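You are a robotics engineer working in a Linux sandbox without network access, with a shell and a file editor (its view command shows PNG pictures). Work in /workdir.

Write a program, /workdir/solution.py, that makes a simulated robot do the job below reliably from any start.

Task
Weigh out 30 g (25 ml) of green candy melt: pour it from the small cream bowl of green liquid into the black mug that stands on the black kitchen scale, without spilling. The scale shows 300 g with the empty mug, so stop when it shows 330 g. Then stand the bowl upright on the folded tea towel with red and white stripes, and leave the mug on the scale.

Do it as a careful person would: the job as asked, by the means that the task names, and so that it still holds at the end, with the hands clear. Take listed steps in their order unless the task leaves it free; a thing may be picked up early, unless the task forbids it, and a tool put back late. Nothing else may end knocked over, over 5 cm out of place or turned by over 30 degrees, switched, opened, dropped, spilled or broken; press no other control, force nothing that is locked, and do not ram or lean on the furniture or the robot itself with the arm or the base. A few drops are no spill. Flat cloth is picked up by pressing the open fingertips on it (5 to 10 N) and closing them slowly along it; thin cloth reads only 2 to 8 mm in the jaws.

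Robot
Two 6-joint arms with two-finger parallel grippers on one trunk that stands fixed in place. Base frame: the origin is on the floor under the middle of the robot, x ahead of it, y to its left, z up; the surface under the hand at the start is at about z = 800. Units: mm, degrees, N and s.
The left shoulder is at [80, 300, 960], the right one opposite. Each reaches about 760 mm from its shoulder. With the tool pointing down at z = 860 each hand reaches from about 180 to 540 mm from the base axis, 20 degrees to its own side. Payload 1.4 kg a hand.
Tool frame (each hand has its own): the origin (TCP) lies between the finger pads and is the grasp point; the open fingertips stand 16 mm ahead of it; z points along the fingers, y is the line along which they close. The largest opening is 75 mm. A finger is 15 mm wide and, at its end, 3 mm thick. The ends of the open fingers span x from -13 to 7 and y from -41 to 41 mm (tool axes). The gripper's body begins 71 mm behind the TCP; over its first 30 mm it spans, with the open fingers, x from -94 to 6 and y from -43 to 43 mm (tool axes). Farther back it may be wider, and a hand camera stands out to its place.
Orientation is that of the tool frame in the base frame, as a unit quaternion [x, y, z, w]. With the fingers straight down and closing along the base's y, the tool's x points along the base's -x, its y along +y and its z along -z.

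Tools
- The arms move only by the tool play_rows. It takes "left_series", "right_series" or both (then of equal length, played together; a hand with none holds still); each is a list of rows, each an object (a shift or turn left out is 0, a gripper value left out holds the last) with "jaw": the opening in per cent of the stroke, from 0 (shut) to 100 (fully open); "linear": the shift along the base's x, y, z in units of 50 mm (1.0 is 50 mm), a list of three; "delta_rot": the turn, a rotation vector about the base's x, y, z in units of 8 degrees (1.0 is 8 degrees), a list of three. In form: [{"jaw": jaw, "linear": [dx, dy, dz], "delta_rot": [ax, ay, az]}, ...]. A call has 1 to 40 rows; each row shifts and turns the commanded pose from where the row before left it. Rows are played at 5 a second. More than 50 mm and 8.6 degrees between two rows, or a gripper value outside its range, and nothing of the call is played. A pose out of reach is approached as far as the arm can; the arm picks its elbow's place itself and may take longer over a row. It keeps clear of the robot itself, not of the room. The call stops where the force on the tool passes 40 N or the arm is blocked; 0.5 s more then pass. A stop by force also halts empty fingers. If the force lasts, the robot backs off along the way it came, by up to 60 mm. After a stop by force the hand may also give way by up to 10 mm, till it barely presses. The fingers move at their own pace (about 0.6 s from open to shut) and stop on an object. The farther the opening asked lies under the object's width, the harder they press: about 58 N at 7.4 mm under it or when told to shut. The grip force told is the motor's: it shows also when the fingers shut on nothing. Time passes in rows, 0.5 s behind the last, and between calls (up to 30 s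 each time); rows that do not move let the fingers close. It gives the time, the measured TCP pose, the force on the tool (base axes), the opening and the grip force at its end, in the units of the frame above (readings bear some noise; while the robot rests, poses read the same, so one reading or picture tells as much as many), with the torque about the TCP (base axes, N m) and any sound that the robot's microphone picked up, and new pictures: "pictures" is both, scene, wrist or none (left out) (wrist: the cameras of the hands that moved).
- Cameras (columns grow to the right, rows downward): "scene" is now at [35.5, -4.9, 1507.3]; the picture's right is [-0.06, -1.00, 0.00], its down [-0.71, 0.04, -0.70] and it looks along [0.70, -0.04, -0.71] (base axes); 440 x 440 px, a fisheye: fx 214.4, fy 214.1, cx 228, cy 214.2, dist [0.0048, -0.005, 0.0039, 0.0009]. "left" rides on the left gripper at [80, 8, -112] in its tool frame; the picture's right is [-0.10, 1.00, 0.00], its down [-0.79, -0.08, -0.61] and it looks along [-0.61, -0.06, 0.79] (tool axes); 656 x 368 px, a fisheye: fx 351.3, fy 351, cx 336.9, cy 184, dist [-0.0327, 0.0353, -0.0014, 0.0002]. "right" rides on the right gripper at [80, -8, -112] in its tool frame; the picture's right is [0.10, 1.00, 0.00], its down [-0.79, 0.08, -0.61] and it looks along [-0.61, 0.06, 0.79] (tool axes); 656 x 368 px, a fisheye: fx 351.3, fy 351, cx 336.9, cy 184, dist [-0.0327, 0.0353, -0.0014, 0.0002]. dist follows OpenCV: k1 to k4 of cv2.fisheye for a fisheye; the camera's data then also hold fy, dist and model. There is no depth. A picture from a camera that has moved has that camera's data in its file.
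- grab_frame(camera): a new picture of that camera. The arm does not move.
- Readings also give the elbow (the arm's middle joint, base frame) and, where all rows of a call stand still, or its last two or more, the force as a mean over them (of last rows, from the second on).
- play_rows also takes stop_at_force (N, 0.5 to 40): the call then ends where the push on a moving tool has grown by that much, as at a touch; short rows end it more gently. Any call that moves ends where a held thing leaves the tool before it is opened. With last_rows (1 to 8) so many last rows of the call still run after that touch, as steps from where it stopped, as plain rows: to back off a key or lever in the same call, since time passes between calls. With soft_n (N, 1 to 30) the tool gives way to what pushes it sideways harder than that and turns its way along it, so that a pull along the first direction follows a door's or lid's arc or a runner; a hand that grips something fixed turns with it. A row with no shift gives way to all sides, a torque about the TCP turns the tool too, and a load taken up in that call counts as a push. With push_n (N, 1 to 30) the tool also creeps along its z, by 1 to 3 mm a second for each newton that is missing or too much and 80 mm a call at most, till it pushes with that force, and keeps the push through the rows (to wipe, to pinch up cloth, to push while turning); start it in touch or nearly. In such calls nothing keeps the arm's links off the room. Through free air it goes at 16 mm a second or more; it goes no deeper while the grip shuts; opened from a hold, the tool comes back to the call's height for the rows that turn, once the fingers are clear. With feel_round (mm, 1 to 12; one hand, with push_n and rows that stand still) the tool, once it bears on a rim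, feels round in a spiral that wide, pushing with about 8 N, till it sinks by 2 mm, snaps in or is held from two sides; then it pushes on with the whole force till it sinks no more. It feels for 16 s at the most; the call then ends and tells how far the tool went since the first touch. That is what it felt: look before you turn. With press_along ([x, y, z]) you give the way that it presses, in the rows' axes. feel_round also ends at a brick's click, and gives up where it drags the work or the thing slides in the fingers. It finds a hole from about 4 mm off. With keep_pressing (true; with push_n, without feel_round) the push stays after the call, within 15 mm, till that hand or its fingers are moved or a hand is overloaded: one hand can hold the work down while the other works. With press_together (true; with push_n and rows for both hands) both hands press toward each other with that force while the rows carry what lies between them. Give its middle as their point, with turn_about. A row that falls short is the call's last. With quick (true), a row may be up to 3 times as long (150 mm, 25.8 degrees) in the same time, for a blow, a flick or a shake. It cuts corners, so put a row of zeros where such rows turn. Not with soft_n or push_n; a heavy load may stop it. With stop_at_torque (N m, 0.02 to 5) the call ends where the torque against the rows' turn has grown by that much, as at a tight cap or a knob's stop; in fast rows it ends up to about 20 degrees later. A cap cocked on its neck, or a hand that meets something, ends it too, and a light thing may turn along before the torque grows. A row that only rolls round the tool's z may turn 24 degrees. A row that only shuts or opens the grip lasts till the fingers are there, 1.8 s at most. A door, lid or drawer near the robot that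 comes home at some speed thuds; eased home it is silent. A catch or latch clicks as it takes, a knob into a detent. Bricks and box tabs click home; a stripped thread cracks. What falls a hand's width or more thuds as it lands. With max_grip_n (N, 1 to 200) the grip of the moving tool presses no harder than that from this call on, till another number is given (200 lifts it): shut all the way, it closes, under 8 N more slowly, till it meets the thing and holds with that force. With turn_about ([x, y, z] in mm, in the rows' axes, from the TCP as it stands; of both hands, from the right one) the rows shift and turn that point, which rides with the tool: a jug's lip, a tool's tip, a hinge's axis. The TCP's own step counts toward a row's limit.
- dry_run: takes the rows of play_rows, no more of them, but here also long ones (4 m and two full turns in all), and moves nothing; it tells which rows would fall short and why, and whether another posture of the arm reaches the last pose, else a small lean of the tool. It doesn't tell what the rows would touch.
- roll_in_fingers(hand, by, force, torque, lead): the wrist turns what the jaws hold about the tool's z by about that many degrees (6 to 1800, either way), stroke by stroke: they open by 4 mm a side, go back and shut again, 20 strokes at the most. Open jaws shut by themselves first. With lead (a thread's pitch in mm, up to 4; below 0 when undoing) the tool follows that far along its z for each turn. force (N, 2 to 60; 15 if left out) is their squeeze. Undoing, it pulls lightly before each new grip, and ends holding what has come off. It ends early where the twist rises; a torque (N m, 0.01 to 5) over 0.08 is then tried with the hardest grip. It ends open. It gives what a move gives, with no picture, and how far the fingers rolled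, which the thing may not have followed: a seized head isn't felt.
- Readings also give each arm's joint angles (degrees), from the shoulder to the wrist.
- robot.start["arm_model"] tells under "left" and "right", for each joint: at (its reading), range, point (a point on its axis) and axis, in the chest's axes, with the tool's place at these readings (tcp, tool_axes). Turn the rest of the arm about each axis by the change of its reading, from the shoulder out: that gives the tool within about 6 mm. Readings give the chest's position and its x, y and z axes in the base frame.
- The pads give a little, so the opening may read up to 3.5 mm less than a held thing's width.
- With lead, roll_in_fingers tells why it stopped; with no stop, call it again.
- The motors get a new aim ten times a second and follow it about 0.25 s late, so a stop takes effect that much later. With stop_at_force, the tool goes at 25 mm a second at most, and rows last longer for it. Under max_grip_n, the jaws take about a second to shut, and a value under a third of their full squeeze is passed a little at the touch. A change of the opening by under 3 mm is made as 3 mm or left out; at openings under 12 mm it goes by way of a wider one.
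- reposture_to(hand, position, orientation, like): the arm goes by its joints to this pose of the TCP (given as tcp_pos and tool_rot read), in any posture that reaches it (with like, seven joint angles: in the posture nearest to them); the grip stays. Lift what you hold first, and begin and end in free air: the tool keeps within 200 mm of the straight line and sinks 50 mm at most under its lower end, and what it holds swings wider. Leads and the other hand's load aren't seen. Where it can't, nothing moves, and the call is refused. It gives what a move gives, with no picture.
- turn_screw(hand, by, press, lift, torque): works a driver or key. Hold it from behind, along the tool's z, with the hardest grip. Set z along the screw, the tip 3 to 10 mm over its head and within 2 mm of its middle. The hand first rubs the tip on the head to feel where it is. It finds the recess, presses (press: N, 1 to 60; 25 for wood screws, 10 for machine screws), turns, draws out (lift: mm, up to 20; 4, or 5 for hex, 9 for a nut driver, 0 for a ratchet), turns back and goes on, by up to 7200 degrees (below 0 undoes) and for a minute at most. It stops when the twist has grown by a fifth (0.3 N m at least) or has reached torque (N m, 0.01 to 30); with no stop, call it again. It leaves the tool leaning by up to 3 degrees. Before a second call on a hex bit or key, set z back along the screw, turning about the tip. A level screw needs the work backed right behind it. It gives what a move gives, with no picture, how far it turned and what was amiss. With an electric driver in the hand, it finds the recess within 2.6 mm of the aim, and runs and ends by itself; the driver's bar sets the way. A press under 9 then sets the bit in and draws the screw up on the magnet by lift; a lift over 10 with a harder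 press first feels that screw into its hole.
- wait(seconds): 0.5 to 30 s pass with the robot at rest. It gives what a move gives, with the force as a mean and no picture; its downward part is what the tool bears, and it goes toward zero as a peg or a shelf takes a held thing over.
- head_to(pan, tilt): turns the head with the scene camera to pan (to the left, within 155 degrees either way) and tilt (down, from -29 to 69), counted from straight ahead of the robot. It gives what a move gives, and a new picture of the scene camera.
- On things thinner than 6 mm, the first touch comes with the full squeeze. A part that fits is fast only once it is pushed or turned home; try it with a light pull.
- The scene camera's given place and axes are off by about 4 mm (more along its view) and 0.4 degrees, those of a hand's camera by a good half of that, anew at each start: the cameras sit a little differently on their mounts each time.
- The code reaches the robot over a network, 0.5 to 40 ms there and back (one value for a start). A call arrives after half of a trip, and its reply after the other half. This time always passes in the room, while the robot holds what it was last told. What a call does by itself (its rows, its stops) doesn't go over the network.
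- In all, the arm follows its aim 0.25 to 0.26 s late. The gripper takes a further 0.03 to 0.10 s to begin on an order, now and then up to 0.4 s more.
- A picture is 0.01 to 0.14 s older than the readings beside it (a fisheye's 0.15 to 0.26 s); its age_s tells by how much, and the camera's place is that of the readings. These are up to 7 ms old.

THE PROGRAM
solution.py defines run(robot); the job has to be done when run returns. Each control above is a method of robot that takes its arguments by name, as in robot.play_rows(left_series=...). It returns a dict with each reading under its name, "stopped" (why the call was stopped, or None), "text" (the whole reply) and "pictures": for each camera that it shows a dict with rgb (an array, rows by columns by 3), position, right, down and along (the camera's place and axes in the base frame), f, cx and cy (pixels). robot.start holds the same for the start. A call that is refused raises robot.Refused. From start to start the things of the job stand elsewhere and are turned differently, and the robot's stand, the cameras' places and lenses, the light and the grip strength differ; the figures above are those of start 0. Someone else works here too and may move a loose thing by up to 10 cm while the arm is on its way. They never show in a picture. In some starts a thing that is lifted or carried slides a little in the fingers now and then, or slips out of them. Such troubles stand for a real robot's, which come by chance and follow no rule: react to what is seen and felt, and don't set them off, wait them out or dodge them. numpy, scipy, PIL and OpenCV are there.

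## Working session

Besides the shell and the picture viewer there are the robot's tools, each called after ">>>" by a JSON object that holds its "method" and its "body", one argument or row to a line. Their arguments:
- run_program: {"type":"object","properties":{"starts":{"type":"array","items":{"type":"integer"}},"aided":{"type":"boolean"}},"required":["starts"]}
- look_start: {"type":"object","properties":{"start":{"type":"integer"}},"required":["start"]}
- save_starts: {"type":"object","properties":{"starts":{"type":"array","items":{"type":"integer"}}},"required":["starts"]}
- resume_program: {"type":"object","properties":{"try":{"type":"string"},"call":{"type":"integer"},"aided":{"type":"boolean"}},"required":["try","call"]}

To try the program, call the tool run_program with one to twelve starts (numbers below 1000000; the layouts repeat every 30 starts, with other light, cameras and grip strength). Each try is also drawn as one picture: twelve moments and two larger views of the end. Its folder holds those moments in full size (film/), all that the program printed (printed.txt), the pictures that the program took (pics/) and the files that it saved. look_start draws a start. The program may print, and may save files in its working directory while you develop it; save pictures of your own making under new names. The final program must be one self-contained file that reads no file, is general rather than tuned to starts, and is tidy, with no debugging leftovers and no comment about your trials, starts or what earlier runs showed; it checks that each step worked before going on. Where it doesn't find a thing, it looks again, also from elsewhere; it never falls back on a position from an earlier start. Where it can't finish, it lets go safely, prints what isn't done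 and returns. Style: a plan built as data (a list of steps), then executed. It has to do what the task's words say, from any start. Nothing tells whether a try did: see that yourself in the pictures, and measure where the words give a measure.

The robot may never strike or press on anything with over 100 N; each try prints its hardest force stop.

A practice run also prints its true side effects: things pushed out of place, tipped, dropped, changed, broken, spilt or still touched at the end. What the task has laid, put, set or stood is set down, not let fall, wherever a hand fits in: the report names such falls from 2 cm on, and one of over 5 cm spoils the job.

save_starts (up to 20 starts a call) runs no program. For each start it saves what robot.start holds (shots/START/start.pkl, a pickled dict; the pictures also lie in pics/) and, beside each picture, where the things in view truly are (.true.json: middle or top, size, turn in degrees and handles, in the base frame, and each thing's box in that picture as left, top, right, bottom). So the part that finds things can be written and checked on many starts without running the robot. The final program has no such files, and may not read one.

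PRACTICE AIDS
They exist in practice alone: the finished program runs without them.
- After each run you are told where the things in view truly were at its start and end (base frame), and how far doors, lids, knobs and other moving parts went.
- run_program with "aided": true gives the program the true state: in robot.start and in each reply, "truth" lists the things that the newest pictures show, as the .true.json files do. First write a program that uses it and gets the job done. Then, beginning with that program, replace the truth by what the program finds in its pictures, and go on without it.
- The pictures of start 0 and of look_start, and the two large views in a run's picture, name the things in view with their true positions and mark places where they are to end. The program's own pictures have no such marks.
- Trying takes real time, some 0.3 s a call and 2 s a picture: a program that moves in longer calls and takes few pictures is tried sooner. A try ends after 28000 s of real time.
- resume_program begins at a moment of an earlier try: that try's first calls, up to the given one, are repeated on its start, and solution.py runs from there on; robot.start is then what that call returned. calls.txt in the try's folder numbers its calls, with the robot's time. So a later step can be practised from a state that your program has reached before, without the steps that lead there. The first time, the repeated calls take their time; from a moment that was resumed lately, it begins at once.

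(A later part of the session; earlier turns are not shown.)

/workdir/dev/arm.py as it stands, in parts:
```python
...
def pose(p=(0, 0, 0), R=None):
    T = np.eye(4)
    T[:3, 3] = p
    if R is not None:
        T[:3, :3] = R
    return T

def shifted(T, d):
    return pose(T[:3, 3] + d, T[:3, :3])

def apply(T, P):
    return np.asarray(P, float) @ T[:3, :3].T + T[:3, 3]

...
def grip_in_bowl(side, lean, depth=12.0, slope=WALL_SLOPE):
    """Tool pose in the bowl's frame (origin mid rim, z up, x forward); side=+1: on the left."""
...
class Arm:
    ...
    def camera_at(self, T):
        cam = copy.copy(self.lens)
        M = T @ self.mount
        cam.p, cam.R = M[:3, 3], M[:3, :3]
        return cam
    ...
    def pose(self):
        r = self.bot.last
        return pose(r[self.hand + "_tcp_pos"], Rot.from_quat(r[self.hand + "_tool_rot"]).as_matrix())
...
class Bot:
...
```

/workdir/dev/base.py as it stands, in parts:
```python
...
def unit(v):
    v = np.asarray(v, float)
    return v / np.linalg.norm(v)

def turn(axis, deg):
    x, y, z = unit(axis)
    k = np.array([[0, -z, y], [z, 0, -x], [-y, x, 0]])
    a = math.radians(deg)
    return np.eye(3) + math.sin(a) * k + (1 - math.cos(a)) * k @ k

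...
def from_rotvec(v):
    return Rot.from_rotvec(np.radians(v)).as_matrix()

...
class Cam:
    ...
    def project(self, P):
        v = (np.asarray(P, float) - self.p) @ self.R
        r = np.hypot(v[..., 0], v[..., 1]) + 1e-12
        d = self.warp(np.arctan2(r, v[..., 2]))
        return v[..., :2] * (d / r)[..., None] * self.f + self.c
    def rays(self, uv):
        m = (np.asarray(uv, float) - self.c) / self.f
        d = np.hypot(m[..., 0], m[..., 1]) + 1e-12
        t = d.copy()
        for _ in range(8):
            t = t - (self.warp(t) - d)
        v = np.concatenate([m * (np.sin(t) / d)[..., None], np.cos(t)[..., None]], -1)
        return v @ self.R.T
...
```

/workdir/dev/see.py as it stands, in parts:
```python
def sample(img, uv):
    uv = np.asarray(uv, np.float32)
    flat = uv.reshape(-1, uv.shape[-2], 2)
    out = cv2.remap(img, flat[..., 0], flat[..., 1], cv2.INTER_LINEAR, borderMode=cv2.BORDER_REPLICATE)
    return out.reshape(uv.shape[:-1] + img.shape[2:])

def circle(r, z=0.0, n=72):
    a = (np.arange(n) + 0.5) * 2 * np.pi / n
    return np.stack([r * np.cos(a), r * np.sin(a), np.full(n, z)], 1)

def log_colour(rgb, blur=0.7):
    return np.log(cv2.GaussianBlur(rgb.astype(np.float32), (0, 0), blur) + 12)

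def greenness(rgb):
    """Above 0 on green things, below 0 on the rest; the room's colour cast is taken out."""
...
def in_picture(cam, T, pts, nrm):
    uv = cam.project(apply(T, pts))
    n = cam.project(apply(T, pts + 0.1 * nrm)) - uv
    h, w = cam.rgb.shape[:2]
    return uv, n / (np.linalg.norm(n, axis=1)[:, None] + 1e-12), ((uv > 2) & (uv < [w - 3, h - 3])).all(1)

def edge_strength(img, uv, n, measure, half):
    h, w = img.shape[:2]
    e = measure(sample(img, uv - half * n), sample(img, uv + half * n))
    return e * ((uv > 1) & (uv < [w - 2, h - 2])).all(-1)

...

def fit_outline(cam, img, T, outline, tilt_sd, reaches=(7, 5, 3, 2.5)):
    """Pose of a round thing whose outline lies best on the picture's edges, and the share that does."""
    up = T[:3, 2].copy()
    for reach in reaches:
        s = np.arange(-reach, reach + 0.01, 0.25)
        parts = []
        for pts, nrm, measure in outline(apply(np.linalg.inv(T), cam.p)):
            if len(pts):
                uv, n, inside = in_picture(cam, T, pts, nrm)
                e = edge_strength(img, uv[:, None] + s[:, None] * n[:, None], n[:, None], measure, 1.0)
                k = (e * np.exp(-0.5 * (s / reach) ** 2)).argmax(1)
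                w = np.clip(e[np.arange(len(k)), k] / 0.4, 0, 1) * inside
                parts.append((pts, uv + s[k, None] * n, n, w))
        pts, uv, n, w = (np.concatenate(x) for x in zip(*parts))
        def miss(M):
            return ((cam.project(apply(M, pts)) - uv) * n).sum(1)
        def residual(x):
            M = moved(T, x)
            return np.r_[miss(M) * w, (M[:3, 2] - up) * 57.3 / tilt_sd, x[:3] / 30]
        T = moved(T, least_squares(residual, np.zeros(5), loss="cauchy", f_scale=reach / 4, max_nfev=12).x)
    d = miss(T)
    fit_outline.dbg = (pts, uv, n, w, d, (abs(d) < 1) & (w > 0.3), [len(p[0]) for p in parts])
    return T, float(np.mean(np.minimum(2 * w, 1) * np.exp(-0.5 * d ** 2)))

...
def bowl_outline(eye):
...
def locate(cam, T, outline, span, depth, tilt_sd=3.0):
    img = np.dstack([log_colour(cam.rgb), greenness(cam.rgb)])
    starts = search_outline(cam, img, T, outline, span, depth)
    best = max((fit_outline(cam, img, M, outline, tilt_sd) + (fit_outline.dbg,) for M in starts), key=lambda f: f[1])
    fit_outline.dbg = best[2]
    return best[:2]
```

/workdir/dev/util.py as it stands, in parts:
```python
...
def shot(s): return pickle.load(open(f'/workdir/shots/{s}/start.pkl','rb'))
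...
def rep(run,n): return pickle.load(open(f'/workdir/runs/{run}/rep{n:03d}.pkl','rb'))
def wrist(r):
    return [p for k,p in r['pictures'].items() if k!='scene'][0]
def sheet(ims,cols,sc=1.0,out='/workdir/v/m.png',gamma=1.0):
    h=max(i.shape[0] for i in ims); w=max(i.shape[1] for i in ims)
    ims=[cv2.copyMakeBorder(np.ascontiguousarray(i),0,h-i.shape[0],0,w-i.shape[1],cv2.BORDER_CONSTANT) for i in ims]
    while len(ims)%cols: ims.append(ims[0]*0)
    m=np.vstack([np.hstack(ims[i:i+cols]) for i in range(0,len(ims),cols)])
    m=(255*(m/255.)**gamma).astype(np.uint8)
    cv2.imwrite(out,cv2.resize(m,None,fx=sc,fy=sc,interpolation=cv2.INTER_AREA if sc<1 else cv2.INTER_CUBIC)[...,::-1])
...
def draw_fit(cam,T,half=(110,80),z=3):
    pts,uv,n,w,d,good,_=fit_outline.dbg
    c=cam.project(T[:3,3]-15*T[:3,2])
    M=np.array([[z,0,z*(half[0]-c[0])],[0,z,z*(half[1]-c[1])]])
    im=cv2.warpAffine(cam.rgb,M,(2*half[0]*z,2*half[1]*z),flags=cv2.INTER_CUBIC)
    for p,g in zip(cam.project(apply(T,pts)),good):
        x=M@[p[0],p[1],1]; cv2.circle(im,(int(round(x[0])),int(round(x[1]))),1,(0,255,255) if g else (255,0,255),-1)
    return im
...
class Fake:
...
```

```bash
cd /workdir; cat dev/util.py dev/e4.py; cat runs/006_start1/printed.txt | head -60
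```

```text
import pickle, json, glob, sys
exec(open('/workdir/dev/base.py').read())
np.set_printoptions(precision=2, suppress=True, linewidth=170)
def shot(s): return pickle.load(open(f'/workdir/shots/{s}/start.pkl','rb'))
def truth(s):
    t={}
    for c in ['scene','left','right']:
        for x in json.load(open(f'/workdir/shots/{s}/pics/000_{c}.true.json'))['things']: t[x['name']]=x
    return t
def loadpic(f):
    d=json.load(open(f.replace('.png','.json'))); d['rgb']=cv2.imread(f)[...,::-1].copy(); return d
def rep(run,n): return pickle.load(open(f'/workdir/runs/{run}/rep{n:03d}.pkl','rb'))
def wrist(r):
    return [p for k,p in r['pictures'].items() if k!='scene'][0]
def sheet(ims,cols,sc=1.0,out='/workdir/v/m.png',gamma=1.0):
    h=max(i.shape[0] for i in ims); w=max(i.shape[1] for i in ims)
    ims=[cv2.copyMakeBorder(np.ascontiguousarray(i),0,h-i.shape[0],0,w-i.shape[1],cv2.BORDER_CONSTANT) for i in ims]
    while len(ims)%cols: ims.append(ims[0]*0)
    m=np.vstack([np.hstack(ims[i:i+cols]) for i in range(0,len(ims),cols)])
    m=(255*(m/255.)**gamma).astype(np.uint8)
    cv2.imwrite(out,cv2.resize(m,None,fx=sc,fy=sc,interpolation=cv2.INTER_AREA if sc<1 else cv2.INTER_CUBIC)[...,::-1])
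exec(open('/workdir/dev/arm.py').read())
exec(open('/workdir/dev/see.py').read())
def draw_fit(cam,T,half=(110,80),z=3):
    pts,uv,n,w,d,good,_=fit_outline.dbg
    c=cam.project(T[:3,3]-15*T[:3,2])
    M=np.array([[z,0,z*(half[0]-c[0])],[0,z,z*(half[1]-c[1])]])
    im=cv2.warpAffine(cam.rgb,M,(2*half[0]*z,2*half[1]*z),flags=cv2.INTER_CUBIC)
    for p,g in zip(cam.project(apply(T,pts)),good):
        x=M@[p[0],p[1],1]; cv2.circle(im,(int(round(x[0])),int(round(x[1]))),1,(0,255,255) if g else (255,0,255),-1)
    return im
import os
if os.path.exists('/workdir/v/m.png'): os.remove('/workdir/v/m.png')
exec(open('/workdir/dev/plan.py').read())
class Fake:
    def __init__(s,st): s.start=st
def world(s):
    T=truth(s); bowl=np.array(T['small bowl']['centre']); bowl[2]=839; mug=np.array(T['mug']['centre']); mug[2]=913
    towel=np.array(T['folded tea towel']['centre']); towel[2]=817
    posts=[[*mug,39],[mug[0],mug[1]-55,900,20],[mug[0]+295,mug[1]-20,950,38],[mug[0]+456,mug[1]+283,990,38]]
    return bowl,mug,towel,mug+[-104,18,-95],posts
import pickle
np.set_printoptions(precision=1, suppress=True, linewidth=160)
def run(robot):
    b = Bot(robot)
    T = {t["name"]: t for t in robot.start["truth"]}
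    bowl = np.array(T["small bowl"]["centre"]); bowl[2] = 839
    mug = np.array(T["mug"]["centre"]); mug[2] = 913
    towel = np.array(T["folded tea towel"]["centre"]); towel[2] = 817
    disp = mug + [-104, 18, -95]
    posts = [[*mug, 39], [mug[0], mug[1] - 55, 900, 20], [mug[0] + 295, mug[1] - 20, 950, 38], [*disp, 60]]
    def show(a, tgt, tag):
        P = a.pose
        print(tag, b.n, "err", P[:3, 3] - tgt[:3, 3], "lag", (a.q_aim - a.q).round(1), "F", b.last[a.hand + "_force"], b.last[a.hand + "_width"], b.last["stopped"] or "")
    def tr(name="small bowl"):
        return [{k: v for k, v in t.items() if k not in ("box", "size", "name")} for t in b.last["truth"] if t["name"] == name]
    park = {}
    for h, a in b.arm.items():
        p = a.pose[:3, 3]
        a.line(pose([p[0], p[1], 925], tool_frame(0, 10 if p[0] > 450 else 0, 0)))
        a.line(pose([p[0], p[1], 985], tool_frame(0, 25 if p[0] > 450 else 5, 0)))
        park[h] = pose([300, 400 * np.sign(p[1]), 1000], tool_frame(15 * np.sign(p[1]), 15, 0))
        a.sync(park[h]); show(a, park[h], "sync")
    b.call("head_to", pan=0, tilt=50)
    cost, side, lean, yaw, h = sorted((o + (h,)) for h, a in b.arm.items() for o in plan_grasp(a.kin, bowl, posts))[0]
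    a = b.arm[h]; v = b.arm["left" if h == "right" else "right"]
    g = grip_in_bowl(side, lean); aim = heading(a.kin.point[0], bowl)
    print(h, side, lean)
    B = level(bowl + 10 * UP, yaw)
    high, look, hover = approach(B @ g, aim)
    a.swing(high)
    a.line(look)
    def see(B, span, tag):
        N, s = locate(a.look(), B, bowl_outline, span, span)
        rel = np.linalg.inv(N @ g) @ a.pose
        print(tag, b.n, "bowl", N[:3, 3] - bowl, "tilt", N[:2, 2] * 57.3, "score %.2f" % s, "off", N[:3, :3].T @ (a.pose[:3, 3] - (N @ g)[:3, 3]), rotvec(rel[:3, :3]))
        return N
    B = see(B, 30, "look")
    t = approach(B @ g, aim)[2]
    a.nudge(t, jaws=45); show(a, t, "hover")
    B = see(B, 12, "hover")
    t = shifted(B @ g, 4 * UP)
    a.nudge(t, 25); show(a, t, "down")
    for i in range(4):
        B = see(B, 8, "trim")
        e = (B @ g)[:3, 3] - a.pose[:3, 3]
        l = B[:3, :3].T @ e
        if abs(l[1]) < 1.2 and abs(l[2]) < 1.5: break
        a.trim(e, B[:3, 0])
    a.play([a.aim] * 9, jaws=[38, 31, 24, 17, 10, 0, 0, 0, 0]); show(a, B @ g, "shut")
    B = see(B, 8, "held"); print(tr())
    H = np.linalg.inv(a.pose) @ B
    a.line(shifted(a.aim, 40 * UP - 10 * along(aim)), 40)
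    B = see(a.pose @ H, 8, "lift"); print(tr())
    H = np.linalg.inv(a.pose) @ B; g = np.linalg.inv(H)
    a.line(level(B[:3, 3] * [1, 1, 0] + 1000 * UP - 55 * along(aim), yaw) @ g, 60)
    py = plan_pour(a.kin, g, side, mug)
    others = [balls(a.kin, trace(a.kin, [pour_pose(mug, py, side, x) @ g])[0]) for x in (0, 50)]
    ring = circle(BOWL_R, n=8)
    v1 = plan_view(v, np.vstack([mug + ring, apply(pour_pose(mug, py, side, 5), ring)]), (270, 300, 330), (15, 22), 5, others, posts)
    v2 = plan_view(v, disp + 0.9 * ring, (190, 210, 230, 260, 290), (45, 55, 65), 17, others, posts)
    print(v1[0], v2[0])
    v.swing(v.fk(v1[0][2]), v1[0][2])
    t = shifted(pour_pose(mug, py, side, 0), 30 * UP) @ g
    a.line(t, 80); show(a, t, "over")
    t = shifted(pour_pose(mug, py, side, 5), 10 * UP) @ g
    a.line(t, 40); show(a, t, "over")
    v.look(); B = see(a.pose @ H, 8, "over"); print(tr())
    v.swing(v.fk(v2[0][2]), v2[0][2])
    v.look()
    for tilt in range(8, 44, 2):
        t = shifted(pour_pose(mug, py, side, tilt), 10 * UP) @ g
        a.line(t, 40, 5)
        b.call("wait", seconds=1.0)
        v.look()
        print("tilt", tilt, b.n, b.last["clock"], round(math.degrees(math.acos((a.pose @ H)[2, 2])), 1))
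    b.call("grab_frame", camera="scene")
    B = see(a.pose @ H, 8, "poured"); print(tr(), tr("mug"))
    a.line(shifted(pour_pose(mug, py, side, 0), 30 * UP) @ g, 60, 15)
    v.look()
    v.swing(park[v.hand])
    sy = plan_set_down(a.kin, g, side, towel, posts)
    a.line(level(towel * [1, 1, 0] + 995 * UP, sy) @ g, 80)
    for z in (40, 20, 15, 10, 5, 0, -5, -10):
        t = level(towel + (BOWL_H + z) * UP, sy) @ g
        a.line(t, 50 if z == 40 else 15); show(a, t, "set %d" % z)
    a.look()
    a.play([a.aim] * 6, jaws=[15, 25, 35, 45, 45, 45])
    a.line(shifted(a.aim, 100 * UP), 50, pictures="both"); print(tr())
sync 3 err [1.5 1.4 1. ] lag [-0.1 -0.1  0.3  0.2 -0.6 -0.4] F [4.3, 0.6, 1.7] 74.9 
sync 6 err [ 1.7 -0.5  1.4] lag [-0.4 -0.3  0.6 -0.2 -0.7 -0.6] F [0.3, 3.3, 0.9] 74.9 
left 1 46
look 10 bowl [-8.4  1.9 -6.2] tilt [ 2.1 -1.6] score 0.52 off [-28.9  20.2  73.8] [-0.7  2.3 -0.4]
hover 11 err [-2.4  1.9 -7.1] lag [ 0.2  0.5  0.6 -1.5  0.2 -0.3] F [-6.1, 1.9, 1.2] 33.6 
hover 12 bowl [-5.2  1.9 -5.3] tilt [ 2.  -0.7] score 0.67 off [-9.4  5.  22.2] [-1.2  0.9  1.1]
down 13 err [ 0.2  0.4 -3.9] lag [-0.2  0.6  0.7 -1.7 -0.3  0.4] F [-7.5, 2.9, 1.7] 33.6 
trim 14 bowl [-2.4  4.2 -6.2] tilt [ 1.8 -0.5] score 0.65 off [-2.9 -1.5  1.2] [-0.1  0.5  0.2]
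trim 16 bowl [-2.8  4.1 -5.9] tilt [ 1.7 -0.5] score 0.64 off [-1.  -1.3  0.6] [-0.1  0.  -0.1]
trim 18 bowl [-3.4  4.4 -7.4] tilt [ 1.9 -1.1] score 0.65 off [-1.9 -0.4  0.3] [-0.   0.3 -0.4]
shut 19 err [ 0.2 -1.1  2.5] lag [-0.1  0.1  1.5 -0.7  0.3 -0.1] F [-4.8, 1.9, 1.9] 4.5 
held 20 bowl [-11.8   8.4  -4.8] tilt [-0.3 -3.4] score 0.57 off [ 7.7 -6.3 -0.9] [ 0.8  2.6 -2.5]
[{'centre': [702.0, 52.0, 821.0], 'yaw': 90.0, 'tilt': 4, 'foot_top_z': [798.0, 844.0]}]
lift 22 bowl [-31.8  16.5  -0. ] tilt [ 3.3 -5.6] score 0.52 off [ 7.7 -6.3 -1.3] [ 1.2  2.9 -3.1]
[{'centre': [681.0, 60.0, 823.0], 'yaw': 89.0, 'tilt': 5, 'foot_top_z': [799.0, 847.0]}]
Traceback (most recent call last):
  File "solution.py", line 552, in run
    print(v1[0], v2[0])
                 ~~^^^
IndexError: list index out of range
```

View /workdir/start0/pics/000_scene.png

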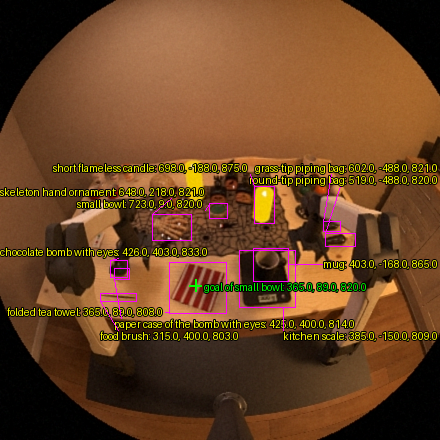

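```bash
cd /workdir; ls runs/006_start1 runs/007_start1; cat dev/e5.py; python3 -c "
exec(open('dev/util.py').read())
ims=[wrist(rep('006_start1',n))['rgb'] for n in (10,12,18,20)]
sheet(ims,2,1.0)
"
```

```text
runs/006_start1:
calls.txt
film
film.png
pics
printed.txt
rep007.pkl
rep010.pkl
rep012.pkl
rep014.pkl
rep016.pkl
rep018.pkl
rep020.pkl
rep022.pkl
solution.py

runs/007_start1:
calls.txt
film
film.png
log.pkl
pics
printed.txt
solution.py
import pickle
def run(robot):
    b = Bot(robot); log = []
    a = b.arm["left"]
    a.line(shifted(a.aim, 90 * UP))
    for T in (pose([660, 100, 930], tool_frame(-25, 55, -20)), pose([430, -20, 1010], tool_frame(-45, 45, -20)), pose([330, 160, 920], tool_frame(-25, 45, -20))):
        a.swing(T)
        q0 = a.q_aim.copy(); seq = []
        sg = np.array([1, -1, 1, 1, 1, 1])
        for x in list(np.arange(0, 3.1, 0.5)) + list(np.arange(2.6, -3.1, -0.4)) + list(np.arange(-2.6, 3.1, 0.4)):
            a.play([a.fk(q0 + x * sg)]); seq.append((a.q_aim.copy(), a.q.copy()))
        for x in (-3, 3, -3, 3):
            a.line(a.fk(q0 + x * sg), 40); seq.append((a.q_aim.copy(), a.q.copy()))
        log.append(seq)
    pickle.dump(log, open("log.pkl", "wb"))
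```

View /workdir/v/m.png

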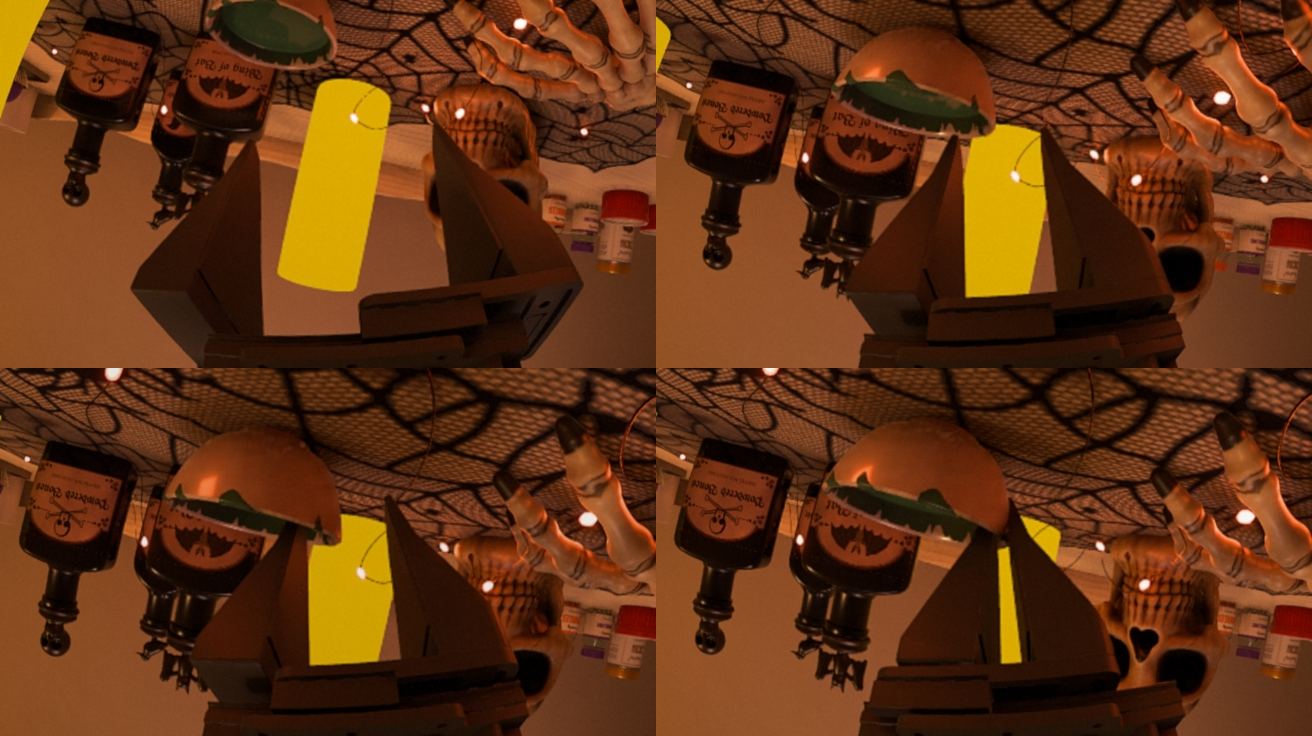

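```bash
cd /workdir; cat > dev/t1.py <<'EOF'
exec(open('dev/util.py').read())
def toolcam(s,h):
    st=shot(s); b=Bot(Fake(st)); a=b.arm[h]
    c=a.camera_at(np.eye(4)); return c, st[h+'_width']
c,w=toolcam(7,'right')
print(c.p,w)
def on(uv,axis,val):
    r=c.rays(np.array(uv,float)); return c.p+r*((val-c.p[axis])/r[:,axis])[:,None]
print(on([(241,137),(245,148),(231,300)],1,-37.5))
print(on([(426,151),(419,166),(415,345)],1,37.5))
print(on([(241,137),(238,138),(210,173),(132,243),(104,297)],0,6.5))
print(on([(426,151),(429,152),(456,192),(516,251),(545,298)],0,6.5))
# mean edge picture over all starts
for h in ('left','right'):
    ims=[shot(s)['pictures'][h]['rgb'] for s in range(0,30,8)]
    globals()[h]=ims
sheet([i[110:368,80:600] for i in left[:2]+right[:2]],2,1.3,gamma=0.6)
EOF
python3 dev/t1.py
```

```text
[  79.52   -8.62 -113.45] 75.0
[[ 14.46 -37.5   -5.47]
 [  6.55 -37.5   -0.42]
 [-31.9  -37.5  -44.24]]
[[  3.83  37.5   13.14]
 [ -6.8   37.5   16.85]
 [-53.69  37.5  -48.4 ]]
[[  6.5  -41.04   7.75]
 [  6.5  -42.09   6.82]
 [  6.5  -46.62 -17.96]
 [  6.5  -61.44 -54.17]
 [  6.5  -61.96 -73.85]]
[[  6.5   35.87   8.67]
 [  6.5   37.09   8.11]
 [  6.5   42.   -18.01]
 [  6.5   56.32 -46.76]
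 [  6.5   59.8  -65.81]]
```

View /workdir/v/m.png

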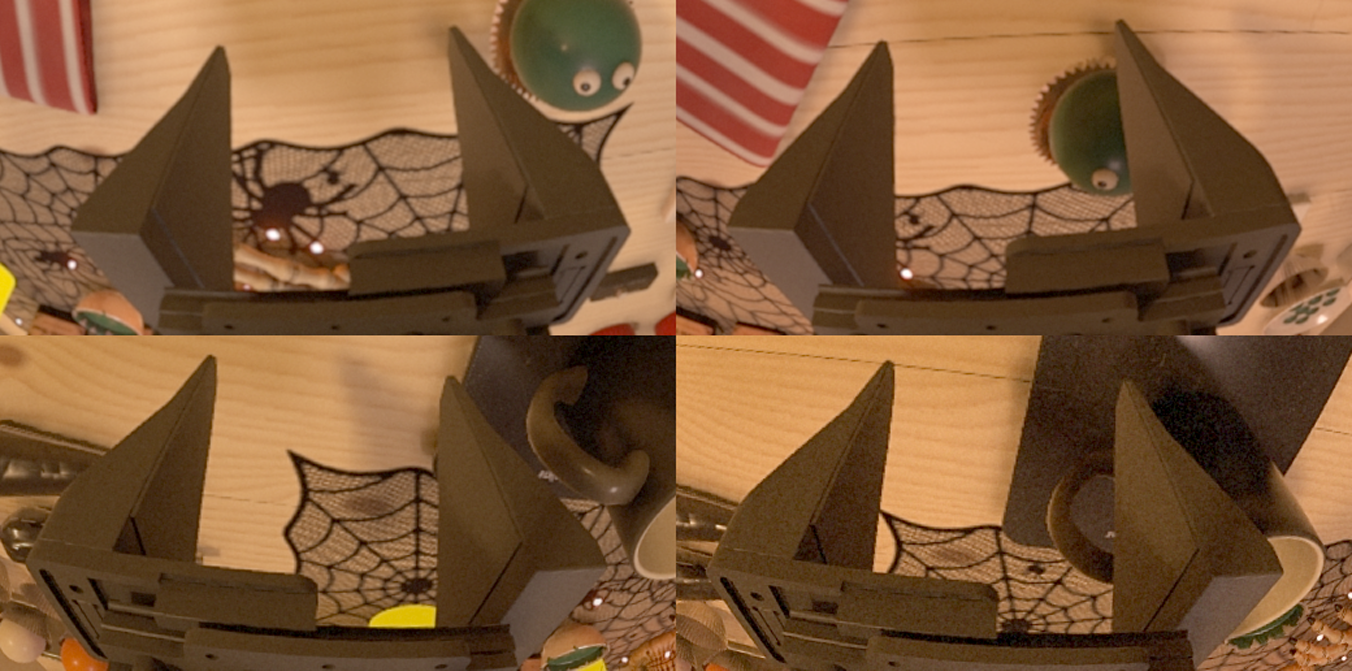

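```bash
cd /workdir; cat > dev/t2.py <<'EOF'
exec(open('dev/util.py').read())
from scipy.sparse import lil_matrix
cams=[]
for s in range(30):
    st=shot(s); b=Bot(Fake(st))
    for h in ('left','right'):
        c=b.arm[h].camera_at(np.eye(4)); c.img=log_colour(c.rgb); c.h=h; c.s=s; cams.append(c)
for h in ('left','right'):
    P=np.array([c.p for c in cams if c.h==h]); print(h,P.mean(0),P.std(0))
    R=Rot.from_matrix([c.R for c in cams if c.h==h]); m=R.mean(); print(m.as_matrix().T, np.degrees((R*m.inv()).as_rotvec()).std(0))
    for c in cams:
        if c.h==h: c.p=P.mean(0); c.R=m.as_matrix()
F=np.array([[-40,0,-42],[-6,0,14],[6.5,0,13],[6.5,2,12],[6.5,7,-15],[6.5,21.5,-48]],float)
N=[12,3,1,8,9]
def model(F,w=75):
    P=[];T=[]
    for sg in (-1,1):
        G=F*[1,sg,1]+[0,sg*w/2,0]
        for a,b,n in zip(G,G[1:],N):
            t=(np.arange(n)+.5)/n
            P.append(a+t[:,None]*(b-a)); T.append(np.tile(sg*unit(b-a),(n,1)))
    return np.vstack(P),np.vstack(T)
def shifted_cam(c,x):
    k=copy.copy(c); k.p=c.p+x[:3]
    if len(x)>3: k.R=from_rotvec(x[3:])@c.R
    return k
def normals(c,P,T):
    uv=c.project(P); t=c.project(P+.1*T)-uv; t/=np.linalg.norm(t,axis=1)[:,None]
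    return uv,np.c_[t[:,1],-t[:,0]]
def coarse(c,P,T):
    g=np.arange(-7,7.1,.7); G=np.stack(np.meshgrid(g,g,g*1.4),-1).reshape(-1,3)
    uv,n=normals(c,P,T); U=c.project(P[None]-G[:,None])
    im=cv2.GaussianBlur(c.img,(0,0),1.0)
    e=np.linalg.norm(sample(im,U+2*n)-sample(im,U-2*n),axis=-1)
    sc=np.minimum(e,1).mean(1); return G[sc.argmax()],sc.max()
def edges(c,P,T,reach):
    uv,n=normals(c,P,T); s=np.arange(-reach,reach+.01,.25)
    U=uv[:,None]+s[:,None]*n[:,None]
    lin=np.exp(c.img)
    e=np.linalg.norm(sample(lin,U+n[:,None])-sample(lin,U-n[:,None]),axis=-1)
    k=(e*np.exp(-.5*(s/reach)**2)).argmax(1)
    return uv+s[k,None]*n,n,np.clip(e[np.arange(len(k)),k]/40,0,1)
X=np.zeros((60,6))
free=[(0,0),(0,2),(1,0),(1,2),(2,2),(3,1),(3,2),(4,1),(4,2),(5,1)]
free=[(0,0),(1,0),(1,2),(2,2),(3,1),(3,2),(4,1),(4,2),(5,1)]
for it,reach in enumerate((8,5,3,3,2)):
    P,T=model(F)
    if it<3:
        for i,c in enumerate(cams): X[i,:3]=coarse(c,P,T)[0]; X[i,3:]=0
    E=[edges(shifted_cam(c,x),P,T,reach) for c,x in zip(cams,X)]
    def unpack(z):
        G=F.copy()
        for k,f in enumerate(free): G[f]+=z[k]
        return G,z[len(free):].reshape(60,6)
    def res(z):
        G,Y=unpack(z); P,_=model(G); r=[]
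        for c,y,(uv,n,w) in zip(cams,Y,E):
            r+= [((shifted_cam(c,y).project(P)-uv)*n).sum(1)*w, y[:3]/8, y[3:]/.6]
        return np.concatenate(r+[z[:len(free)]/10])
    m=len(P)+6; S=lil_matrix((60*m+len(free),len(free)+360),dtype=int); S[:,:len(free)]=1
    for i in range(60): S[i*m:(i+1)*m,len(free)+6*i:len(free)+6*i+6]=1
    r=least_squares(res,np.r_[np.zeros(len(free)),X.ravel()],jac_sparsity=S,loss='cauchy',f_scale=reach/3,max_nfev=25)
    F,X=unpack(r.x); print(it,r.cost,X.mean(0),X.std(0)); 
print(F); print(X[:16]); print(X[::2].mean(0),X[1::2].mean(0))
pickle.dump((F,X),open('/tmp/finger.pkl','wb'))
ims=[]
for i in (2,3,16,17):
    c=shifted_cam(cams[i],X[i]); im=cv2.resize(c.rgb[110:300,130:530],None,fx=2,fy=2,interpolation=cv2.INTER_CUBIC)
    for u in c.project(model(F)[0]): cv2.circle(im,(int((u[0]-130)*2+1),int((u[1]-110)*2+1)),1,(0,255,255),-1)
    ims.append(im)
sheet(ims,2,0.85,gamma=.7)
EOF
time python3 dev/t2.py
```

```text
left [  79.45    7.85 -112.04] [0.65 0.6  0.15]
[[-0.1   1.   -0.  ]
 [-0.79 -0.08 -0.61]
 [-0.61 -0.06  0.79]] [0.06 0.04 0.07]
right [  79.6    -7.79 -113.17] [0.75 0.89 0.2 ]
[[ 0.1   1.   -0.  ]
 [-0.79  0.08 -0.61]
 [-0.61  0.06  0.79]] [0.07 0.05 0.08]
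0 1465.8629984014049 [ 0.    0.36 -2.09 -0.06  0.03  0.04] [1.72 1.41 2.1  0.11 0.11 0.1 ]
1 721.4306696412555 [-0.13  0.4  -1.61 -0.03 -0.03  0.04] [1.8  1.39 2.43 0.09 0.11 0.07]
2 356.84837045118763 [-0.31  0.41 -1.46 -0.01 -0.01  0.04] [1.75 1.39 2.17 0.08 0.08 0.06]
3 346.04378392433443 [-0.31  0.4  -1.46 -0.02 -0.01  0.05] [1.75 1.39 2.15 0.1  0.09 0.08]
4 182.83810997701187 [-0.31  0.4  -1.45 -0.03 -0.01  0.05] [1.75 1.39 2.13 0.11 0.09 0.08]
[[-44.8    0.   -42.  ]
 [ -6.84   0.    12.96]
 [  6.5    0.    12.56]
 [  6.5    2.49  11.62]
 [  6.5    7.19 -14.82]
 [  6.5   21.08 -48.  ]]
[[ 0.13 -0.68 -2.33  0.02 -0.13  0.05]
 [-3.    1.48 -1.7  -0.06  0.06  0.  ]
 [-3.66 -3.53 -1.72 -0.15  0.    0.07]
 [ 2.1  -0.03 -2.83  0.11  0.05 -0.03]
 [-1.21  2.14 -0.36  0.04 -0.22  0.03]
 [ 2.93  0.62 -3.08  0.18 -0.05 -0.02]
 [-2.58 -0.02 -2.05  0.18  0.09 -0.04]
 [-0.75 -0.7  -1.83 -0.01  0.12  0.04]
 [-2.1  -1.33 -2.14 -0.1  -0.13 -0.07]
 [ 0.16  0.63  1.63  0.02 -0.02  0.01]
 [ 2.86 -0.04 -4.78 -0.12  0.16  0.16]
 [-3.48  0.64 -0.1   0.02 -0.05  0.05]
 [-0.21 -1.41 -2.8  -0.11 -0.04  0.07]
 [ 0.54  0.76 -0.81 -0.23  0.05  0.05]
 [ 0.08  0.72 -2.07 -0.01  0.04  0.  ]
 [ 0.12  1.31  3.47 -0.11 -0.16  0.16]]
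[-0.42  0.13 -2.19 -0.01 -0.05  0.04] [-0.21  0.67 -0.72 -0.04  0.03  0.06]
real	0m14.080s
user	0m13.641s
sys	0m1.189s
```

View /workdir/v/m.png

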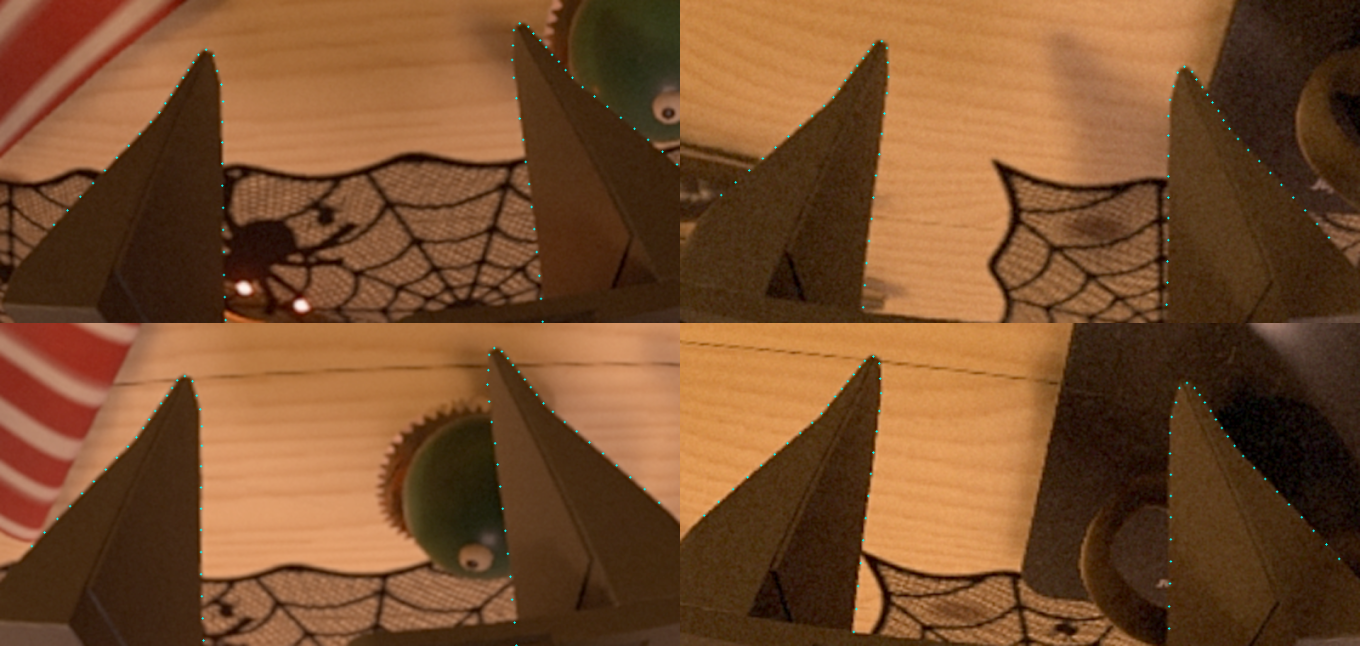

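```bash
cd /workdir; cat >> dev/see.py <<'EOF'

FINGER = np.array([[-44.5, 0, -40.5], [-6.5, 0, 14.4], [6.8, 0, 14], [6.8, 2.5, 13.1], [6.8, 7.2, -13.4], [6.8, 21.1, -46.5]])

def finger_outline(width):
    """Points along both fingers' outline as the hand's camera sees it, and the outline's way there."""
    pts, ways = [], []
    for s in (-1, 1):
        corners = FINGER * [1, s, 1] + [0, s * width / 2, 0]
        for a, b, n in zip(corners, corners[1:], (12, 3, 1, 8, 9)):
            pts.append(a + (np.arange(n)[:, None] + 0.5) / n * (b - a))
            ways.append(np.tile(unit(b - a), (n, 1)))
    return np.vstack(pts), np.vstack(ways)

def camera_shift(views):
    """How far a hand's camera sits off its given place, from views (camera in the tool frame, opening)."""
    best, seen = np.zeros(3), []
    for cam, width in views:
        pts, ways = finger_outline(width)
        t = cam.project(pts + 0.1 * ways) - cam.project(pts)
        seen.append((cam, pts, np.c_[t[:, 1], -t[:, 0]] / np.linalg.norm(t, axis=1)[:, None]))
    for step, count, blur, half in ((0.8, 9, 1.3, 2.0), (0.25, 5, 0.7, 1.0)):
        g = np.arange(-count, count + 1) * step
        grid = best + np.stack(np.meshgrid(g, g, 1.4 * g), -1).reshape(-1, 3)
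        score = -0.0004 * (grid ** 2).sum(1)
        for cam, pts, n in seen:
            img = np.sqrt(cv2.GaussianBlur(cam.rgb.astype(np.float32), (0, 0), blur))
            uv = cam.project(pts - grid[:, None])
            e = np.linalg.norm(sample(img, uv + half * n) - sample(img, uv - half * n), axis=-1)
            score += np.sqrt(e).mean(1)
        best = grid[score.argmax()]
    return best
EOF
cat > dev/t3.py <<'EOF'
exec(open('dev/util.py').read())
F,X=pickle.load(open('/tmp/finger.pkl','rb'))
D=[]
t=time.time()
for s in range(30):
    st=shot(s); b=Bot(Fake(st))
    for k,h in enumerate(('left','right')):
        c=b.arm[h].camera_at(np.eye(4)); d=camera_shift([(c,75)])
        ref=X[2*s+k,:3]+([79.45,7.85,-112.04] if k==0 else [79.6,-7.79,-113.17])+np.array([.3,0,1.45])
        D.append(c.p+d-ref)
D=np.array(D); print(D.mean(0),D.std(0),abs(D).max(0),(time.time()-t)/60)
st=shot(1); b=Bot(Fake(st)); a=b.arm['left']
c=a.camera_at(np.eye(4)); d0=camera_shift([(c,75)]); print(d0)
for n in (10,12,14,16,18,20,22):
    r=rep('006_start1',n); k=copy.copy(c); k.rgb=wrist(r)['rgb']; print(n,camera_shift([(k,r['left_width'])]))
a.mount[:3,3]+=d0
g=grip_in_bowl(1,46)
for n in (14,16,18,20,22):
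    r=rep('006_start1',n); b.last=r; k=a.camera_at(a.pose); k.rgb=wrist(r)['rgb']
    B,s=locate(k,a.pose@np.linalg.inv(g),bowl_outline,12,12,8)
    H=np.linalg.inv(a.pose)@B
    tip=apply(np.linalg.inv(H),[[0,0,14.3],[6.8,0,14],[-6.5,0,14.4]])
    print(n,round(s,2),'bowl',B[:3,3],B[:2,2]*57.3,'in tool',H[:3,3],H[:3,2],'tip r,z',np.hypot(tip[:,0],tip[:,1]),tip[:,2],'az',np.degrees(np.arctan2(tip[:,0],tip[:,1])))
H=np.linalg.inv(g); print(H[:3,3],H[:3,2]); tip=apply(g,[[0,0,14.3],[6.8,0,14],[-6.5,0,14.4]]); print(np.hypot(tip[:,0],tip[:,1]),tip[:,2],np.degrees(np.arctan2(tip[:,0],tip[:,1])))
EOF
python3 dev/t3.py
```

```text
[-0.01 -0.04  0.36] [0.26 0.2  0.83] [0.57 0.5  2.6 ] 0.04678813616434733
[-4.25 -4.25  0.7 ]
10 [-4.5  -4.25  1.4 ]
12 [-5.85 -4.25  4.06]
14 [-5.1  -4.25  1.96]
16 [-5.35 -4.25  2.66]
18 [-5.6  -4.25  3.36]
20 [-1.85 -4.25 -4.13]
22 [-2.6  -4.25 -2.73]
14 0.65 bowl [711.71  48.18 835.39] [ 1.85 -0.55] in tool [ -1.83 -39.58  14.75] [-0.69 -0.28 -0.67] tip r,z [37.75 37.01 39.12] [-12.05 -16.5   -7.66] az [ -2.56 -10.36   4.31]
16 0.64 bowl [711.36  48.28 835.56] [ 1.78 -0.57] in tool [ -0.54 -39.74  13.18] [-0.69 -0.29 -0.67] tip r,z [37.76 36.7  39.39] [-12.46 -16.95  -8.05] az [ 0.66 -7.06  7.32]
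18 0.65 bowl [710.37  48.2  834.81] [ 1.9  -1.04] in tool [ -1.14 -41.19  13.05] [-0.68 -0.29 -0.67] tip r,z [38.97 37.95 40.56] [-13.46 -17.91  -9.08] az [ 0.03 -7.49  6.57]
20 0.53 bowl [697.94  54.95 837.98] [-0.   -3.52] in tool [  6.01 -32.23   1.53] [-0.65 -0.33 -0.69] tip r,z [31.64 28.47 35.13] [-15.41 -19.61 -11.26] az [23.71 15.47 29.87]
22 0.48 bowl [700.16  59.85 829.52] [ 7.12 -2.65] in tool [ -0.62 -36.16  26.13] [-0.7  -0.3  -0.65] tip r,z [37.89 38.01 38.45] [-3.49 -8.05  1.  ] az [-13.55 -21.18  -6.54]
[  3.59 -37.11  10.83] [-0.69 -0.28 -0.67]
[35.98 34.3  38.16] [-10.37 -14.86  -5.96] [ 7.97  0.08 14.54]
```

```bash
cd /workdir; cat > dev/t3.py <<'EOF'
exec(open('dev/util.py').read())
st=shot(1); b=Bot(Fake(st)); a=b.arm['left']
c=a.camera_at(np.eye(4)); a.mount[:3,3]+=camera_shift([(c,75)])
g=grip_in_bowl(1,46); ims=[]
for n in (18,20,22):
    r=rep('006_start1',n); b.last=r; k=a.camera_at(a.pose); k.rgb=wrist(r)['rgb']
    B,s=locate(k,a.pose@np.linalg.inv(g),bowl_outline,12,12,8)
    ims.append(draw_fit(k,B,(115,80),3))
ims.append(cv2.imread('runs/006_start1/film/'+sorted(os.listdir('runs/006_start1/film'))[-1])[...,::-1][:480,:690])
print(sorted(os.listdir('runs/006_start1/film')))
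sheet(ims,2,1,gamma=.7)
EOF
python3 dev/t3.py
```

```text
['00_0s.png', '01_6s.png', '02_6s.png', '03_8s.png', '04_14s.png', '05_14s.png', '06_20s.png', '07_20s.png', '08_27s.png', '09_33s.png', '10_33s.png', '11_33s.png']
```

View /workdir/v/m.png

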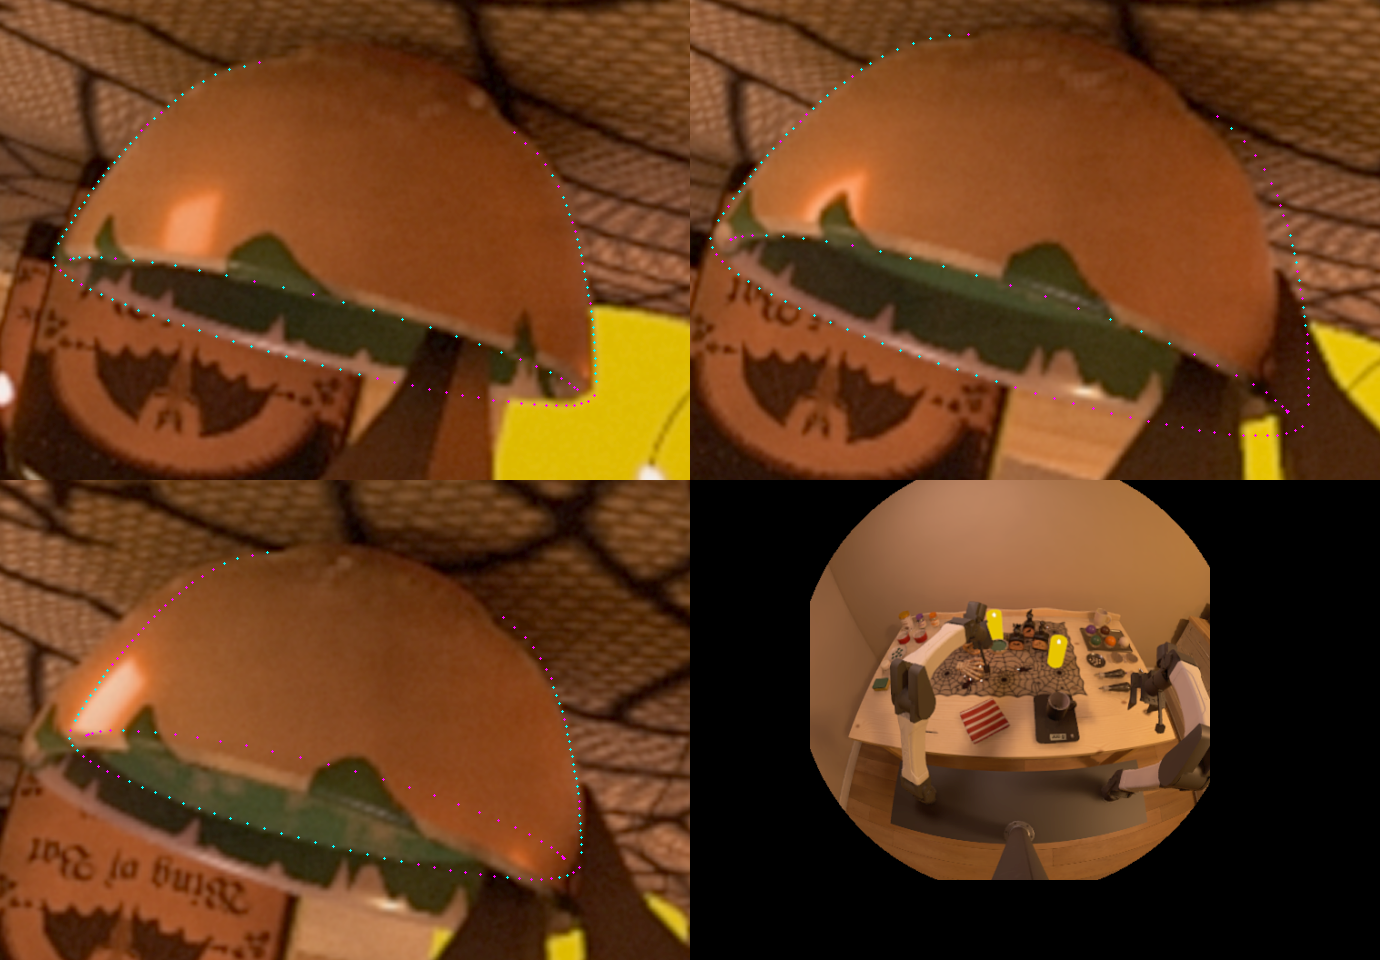

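```bash
cd /workdir; python3 - <<'EOF'
s=open('dev/see.py').read()
s=s.replace("def fit_outline(cam, img, T, outline, tilt_sd, reaches=(7, 5, 3, 2.5)):","def fit_outline(cam, img, T, outline, prior, reaches=(7, 5, 3, 2.5)):")
s=s.replace("    up = T[:3, 2].copy()\n    for reach","    for reach")
s=s.replace("np.r_[miss(M) * w, (M[:3, 2] - up) * 57.3 / tilt_sd, x[:3] / 30]","np.r_[miss(M) * w, prior(M), x[:3] / 30]")
s=s.replace("""    best = max((fit_outline(cam, img, M, outline, tilt_sd)""","""    def prior(M):
        return (M[:3, 2] - T[:3, 2]) * 57.3 / tilt_sd
    best = max((fit_outline(cam, img, M, outline, prior)""")
s+='''
def locate_held(cam, H, span=10.0, swing=20.0):
    """Pose of the pinched bowl in the tool frame, searched round H; cam is in that frame too."""
    img = np.dstack([log_colour(cam.rgb), greenness(cam.rgb)])
    soft = cv2.GaussianBlur(img, (0, 0), 1.2)
    side = -np.sign(H[1, 3])
    def wall(M):
        return M[1, 3] + side * 38.4 + 9.0 * M[1, 2] + side * 2.5
    s = np.arange(-span, span + 0.1, 1.25)
    grid = np.stack(np.meshgrid(s, [-1.0, 0.0, 1.0], s), -1).reshape(-1, 3)
    found = []
    for a, b in itertools.product(np.arange(-swing, swing + 0.1, 4), (-5, 0, 5)):
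        M = pose(H[:3, 3], turn([0, 1, 0], a) @ turn(np.cross([0, 1, 0], H[:3, 2]), b) @ H[:3, :3])
        M[1, 3] -= wall(M)
        score = 0
        for pts, nrm, measure in bowl_outline(apply(np.linalg.inv(M), cam.p)):
            if len(pts):
                n = in_picture(cam, M, pts[::2], nrm[::2])[1]
                uv = cam.project(apply(M, pts[::2]) + grid[:, None])
                score = score + np.clip(edge_strength(soft, uv, n, measure, 2.0), -0.2, 0.4).sum(1) / len(n)
        found.append((score.max(), shifted(M, grid[score.argmax()])))
    def prior(M):
        return np.r_[wall(M) / 0.7, (M[:3, 2] - H[:3, 2]) * 57.3 / 10]
    starts = sorted(found, key=lambda f: -f[0])[:6]
    best = max((fit_outline(cam, img, M, bowl_outline, prior, (5, 3, 2.5)) + (fit_outline.dbg,) for _, M in starts), key=lambda f: f[1])
    fit_outline.dbg = best[2]
    return best[:2]
'''
open('dev/see.py','w').write(s)
EOF
cat > dev/t3.py <<'EOF'
exec(open('dev/util.py').read())
st=shot(1); b=Bot(Fake(st)); a=b.arm['left']
c=a.camera_at(np.eye(4)); a.mount[:3,3]+=camera_shift([(c,75)])
g=grip_in_bowl(1,46); ims=[]
for n in (20,22):
    r=rep('006_start1',n); b.last=r; k=a.camera_at(np.eye(4)); k.rgb=wrist(r)['rgb']
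    t=time.time(); H,s=locate_held(k,np.linalg.inv(g)); print(time.time()-t)
    B=a.pose@H
    tip=apply(np.linalg.inv(H),[[0,0,14.3],[6.8,0,14],[-6.5,0,14.4]])
    print(n,round(s,2),'bowl',B[:3,3],B[:2,2]*57.3,'in tool',H[:3,3],H[:3,2],'tip r,z',np.hypot(tip[:,0],tip[:,1]),tip[:,2],'az',np.degrees(np.arctan2(tip[:,0],tip[:,1])))
    ims.append(draw_fit(k,H,(115,80),3))
sheet(ims,2,.8,gamma=.7)
EOF
python3 dev/t3.py
```

```text
0.25838589668273926
20 0.63 bowl [706.9   50.96 832.85] [16.09 -4.22] in tool [  4.58 -36.1   11.81] [-0.81 -0.37 -0.46] tip r,z [34.81 32.39 37.42] [-10.89 -16.25  -5.69] az [ 5.29 -0.57  9.88]
0.25981640815734863
22 0.66 bowl [687.53  59.81 837.76] [17.26 -7.6 ] in tool [  3.33 -35.87  11.57] [-0.77 -0.4  -0.49] tip r,z [33.66 31.18 36.4 ] [-13.11 -18.23  -8.14] az [ 6.8   0.17 11.97]
```

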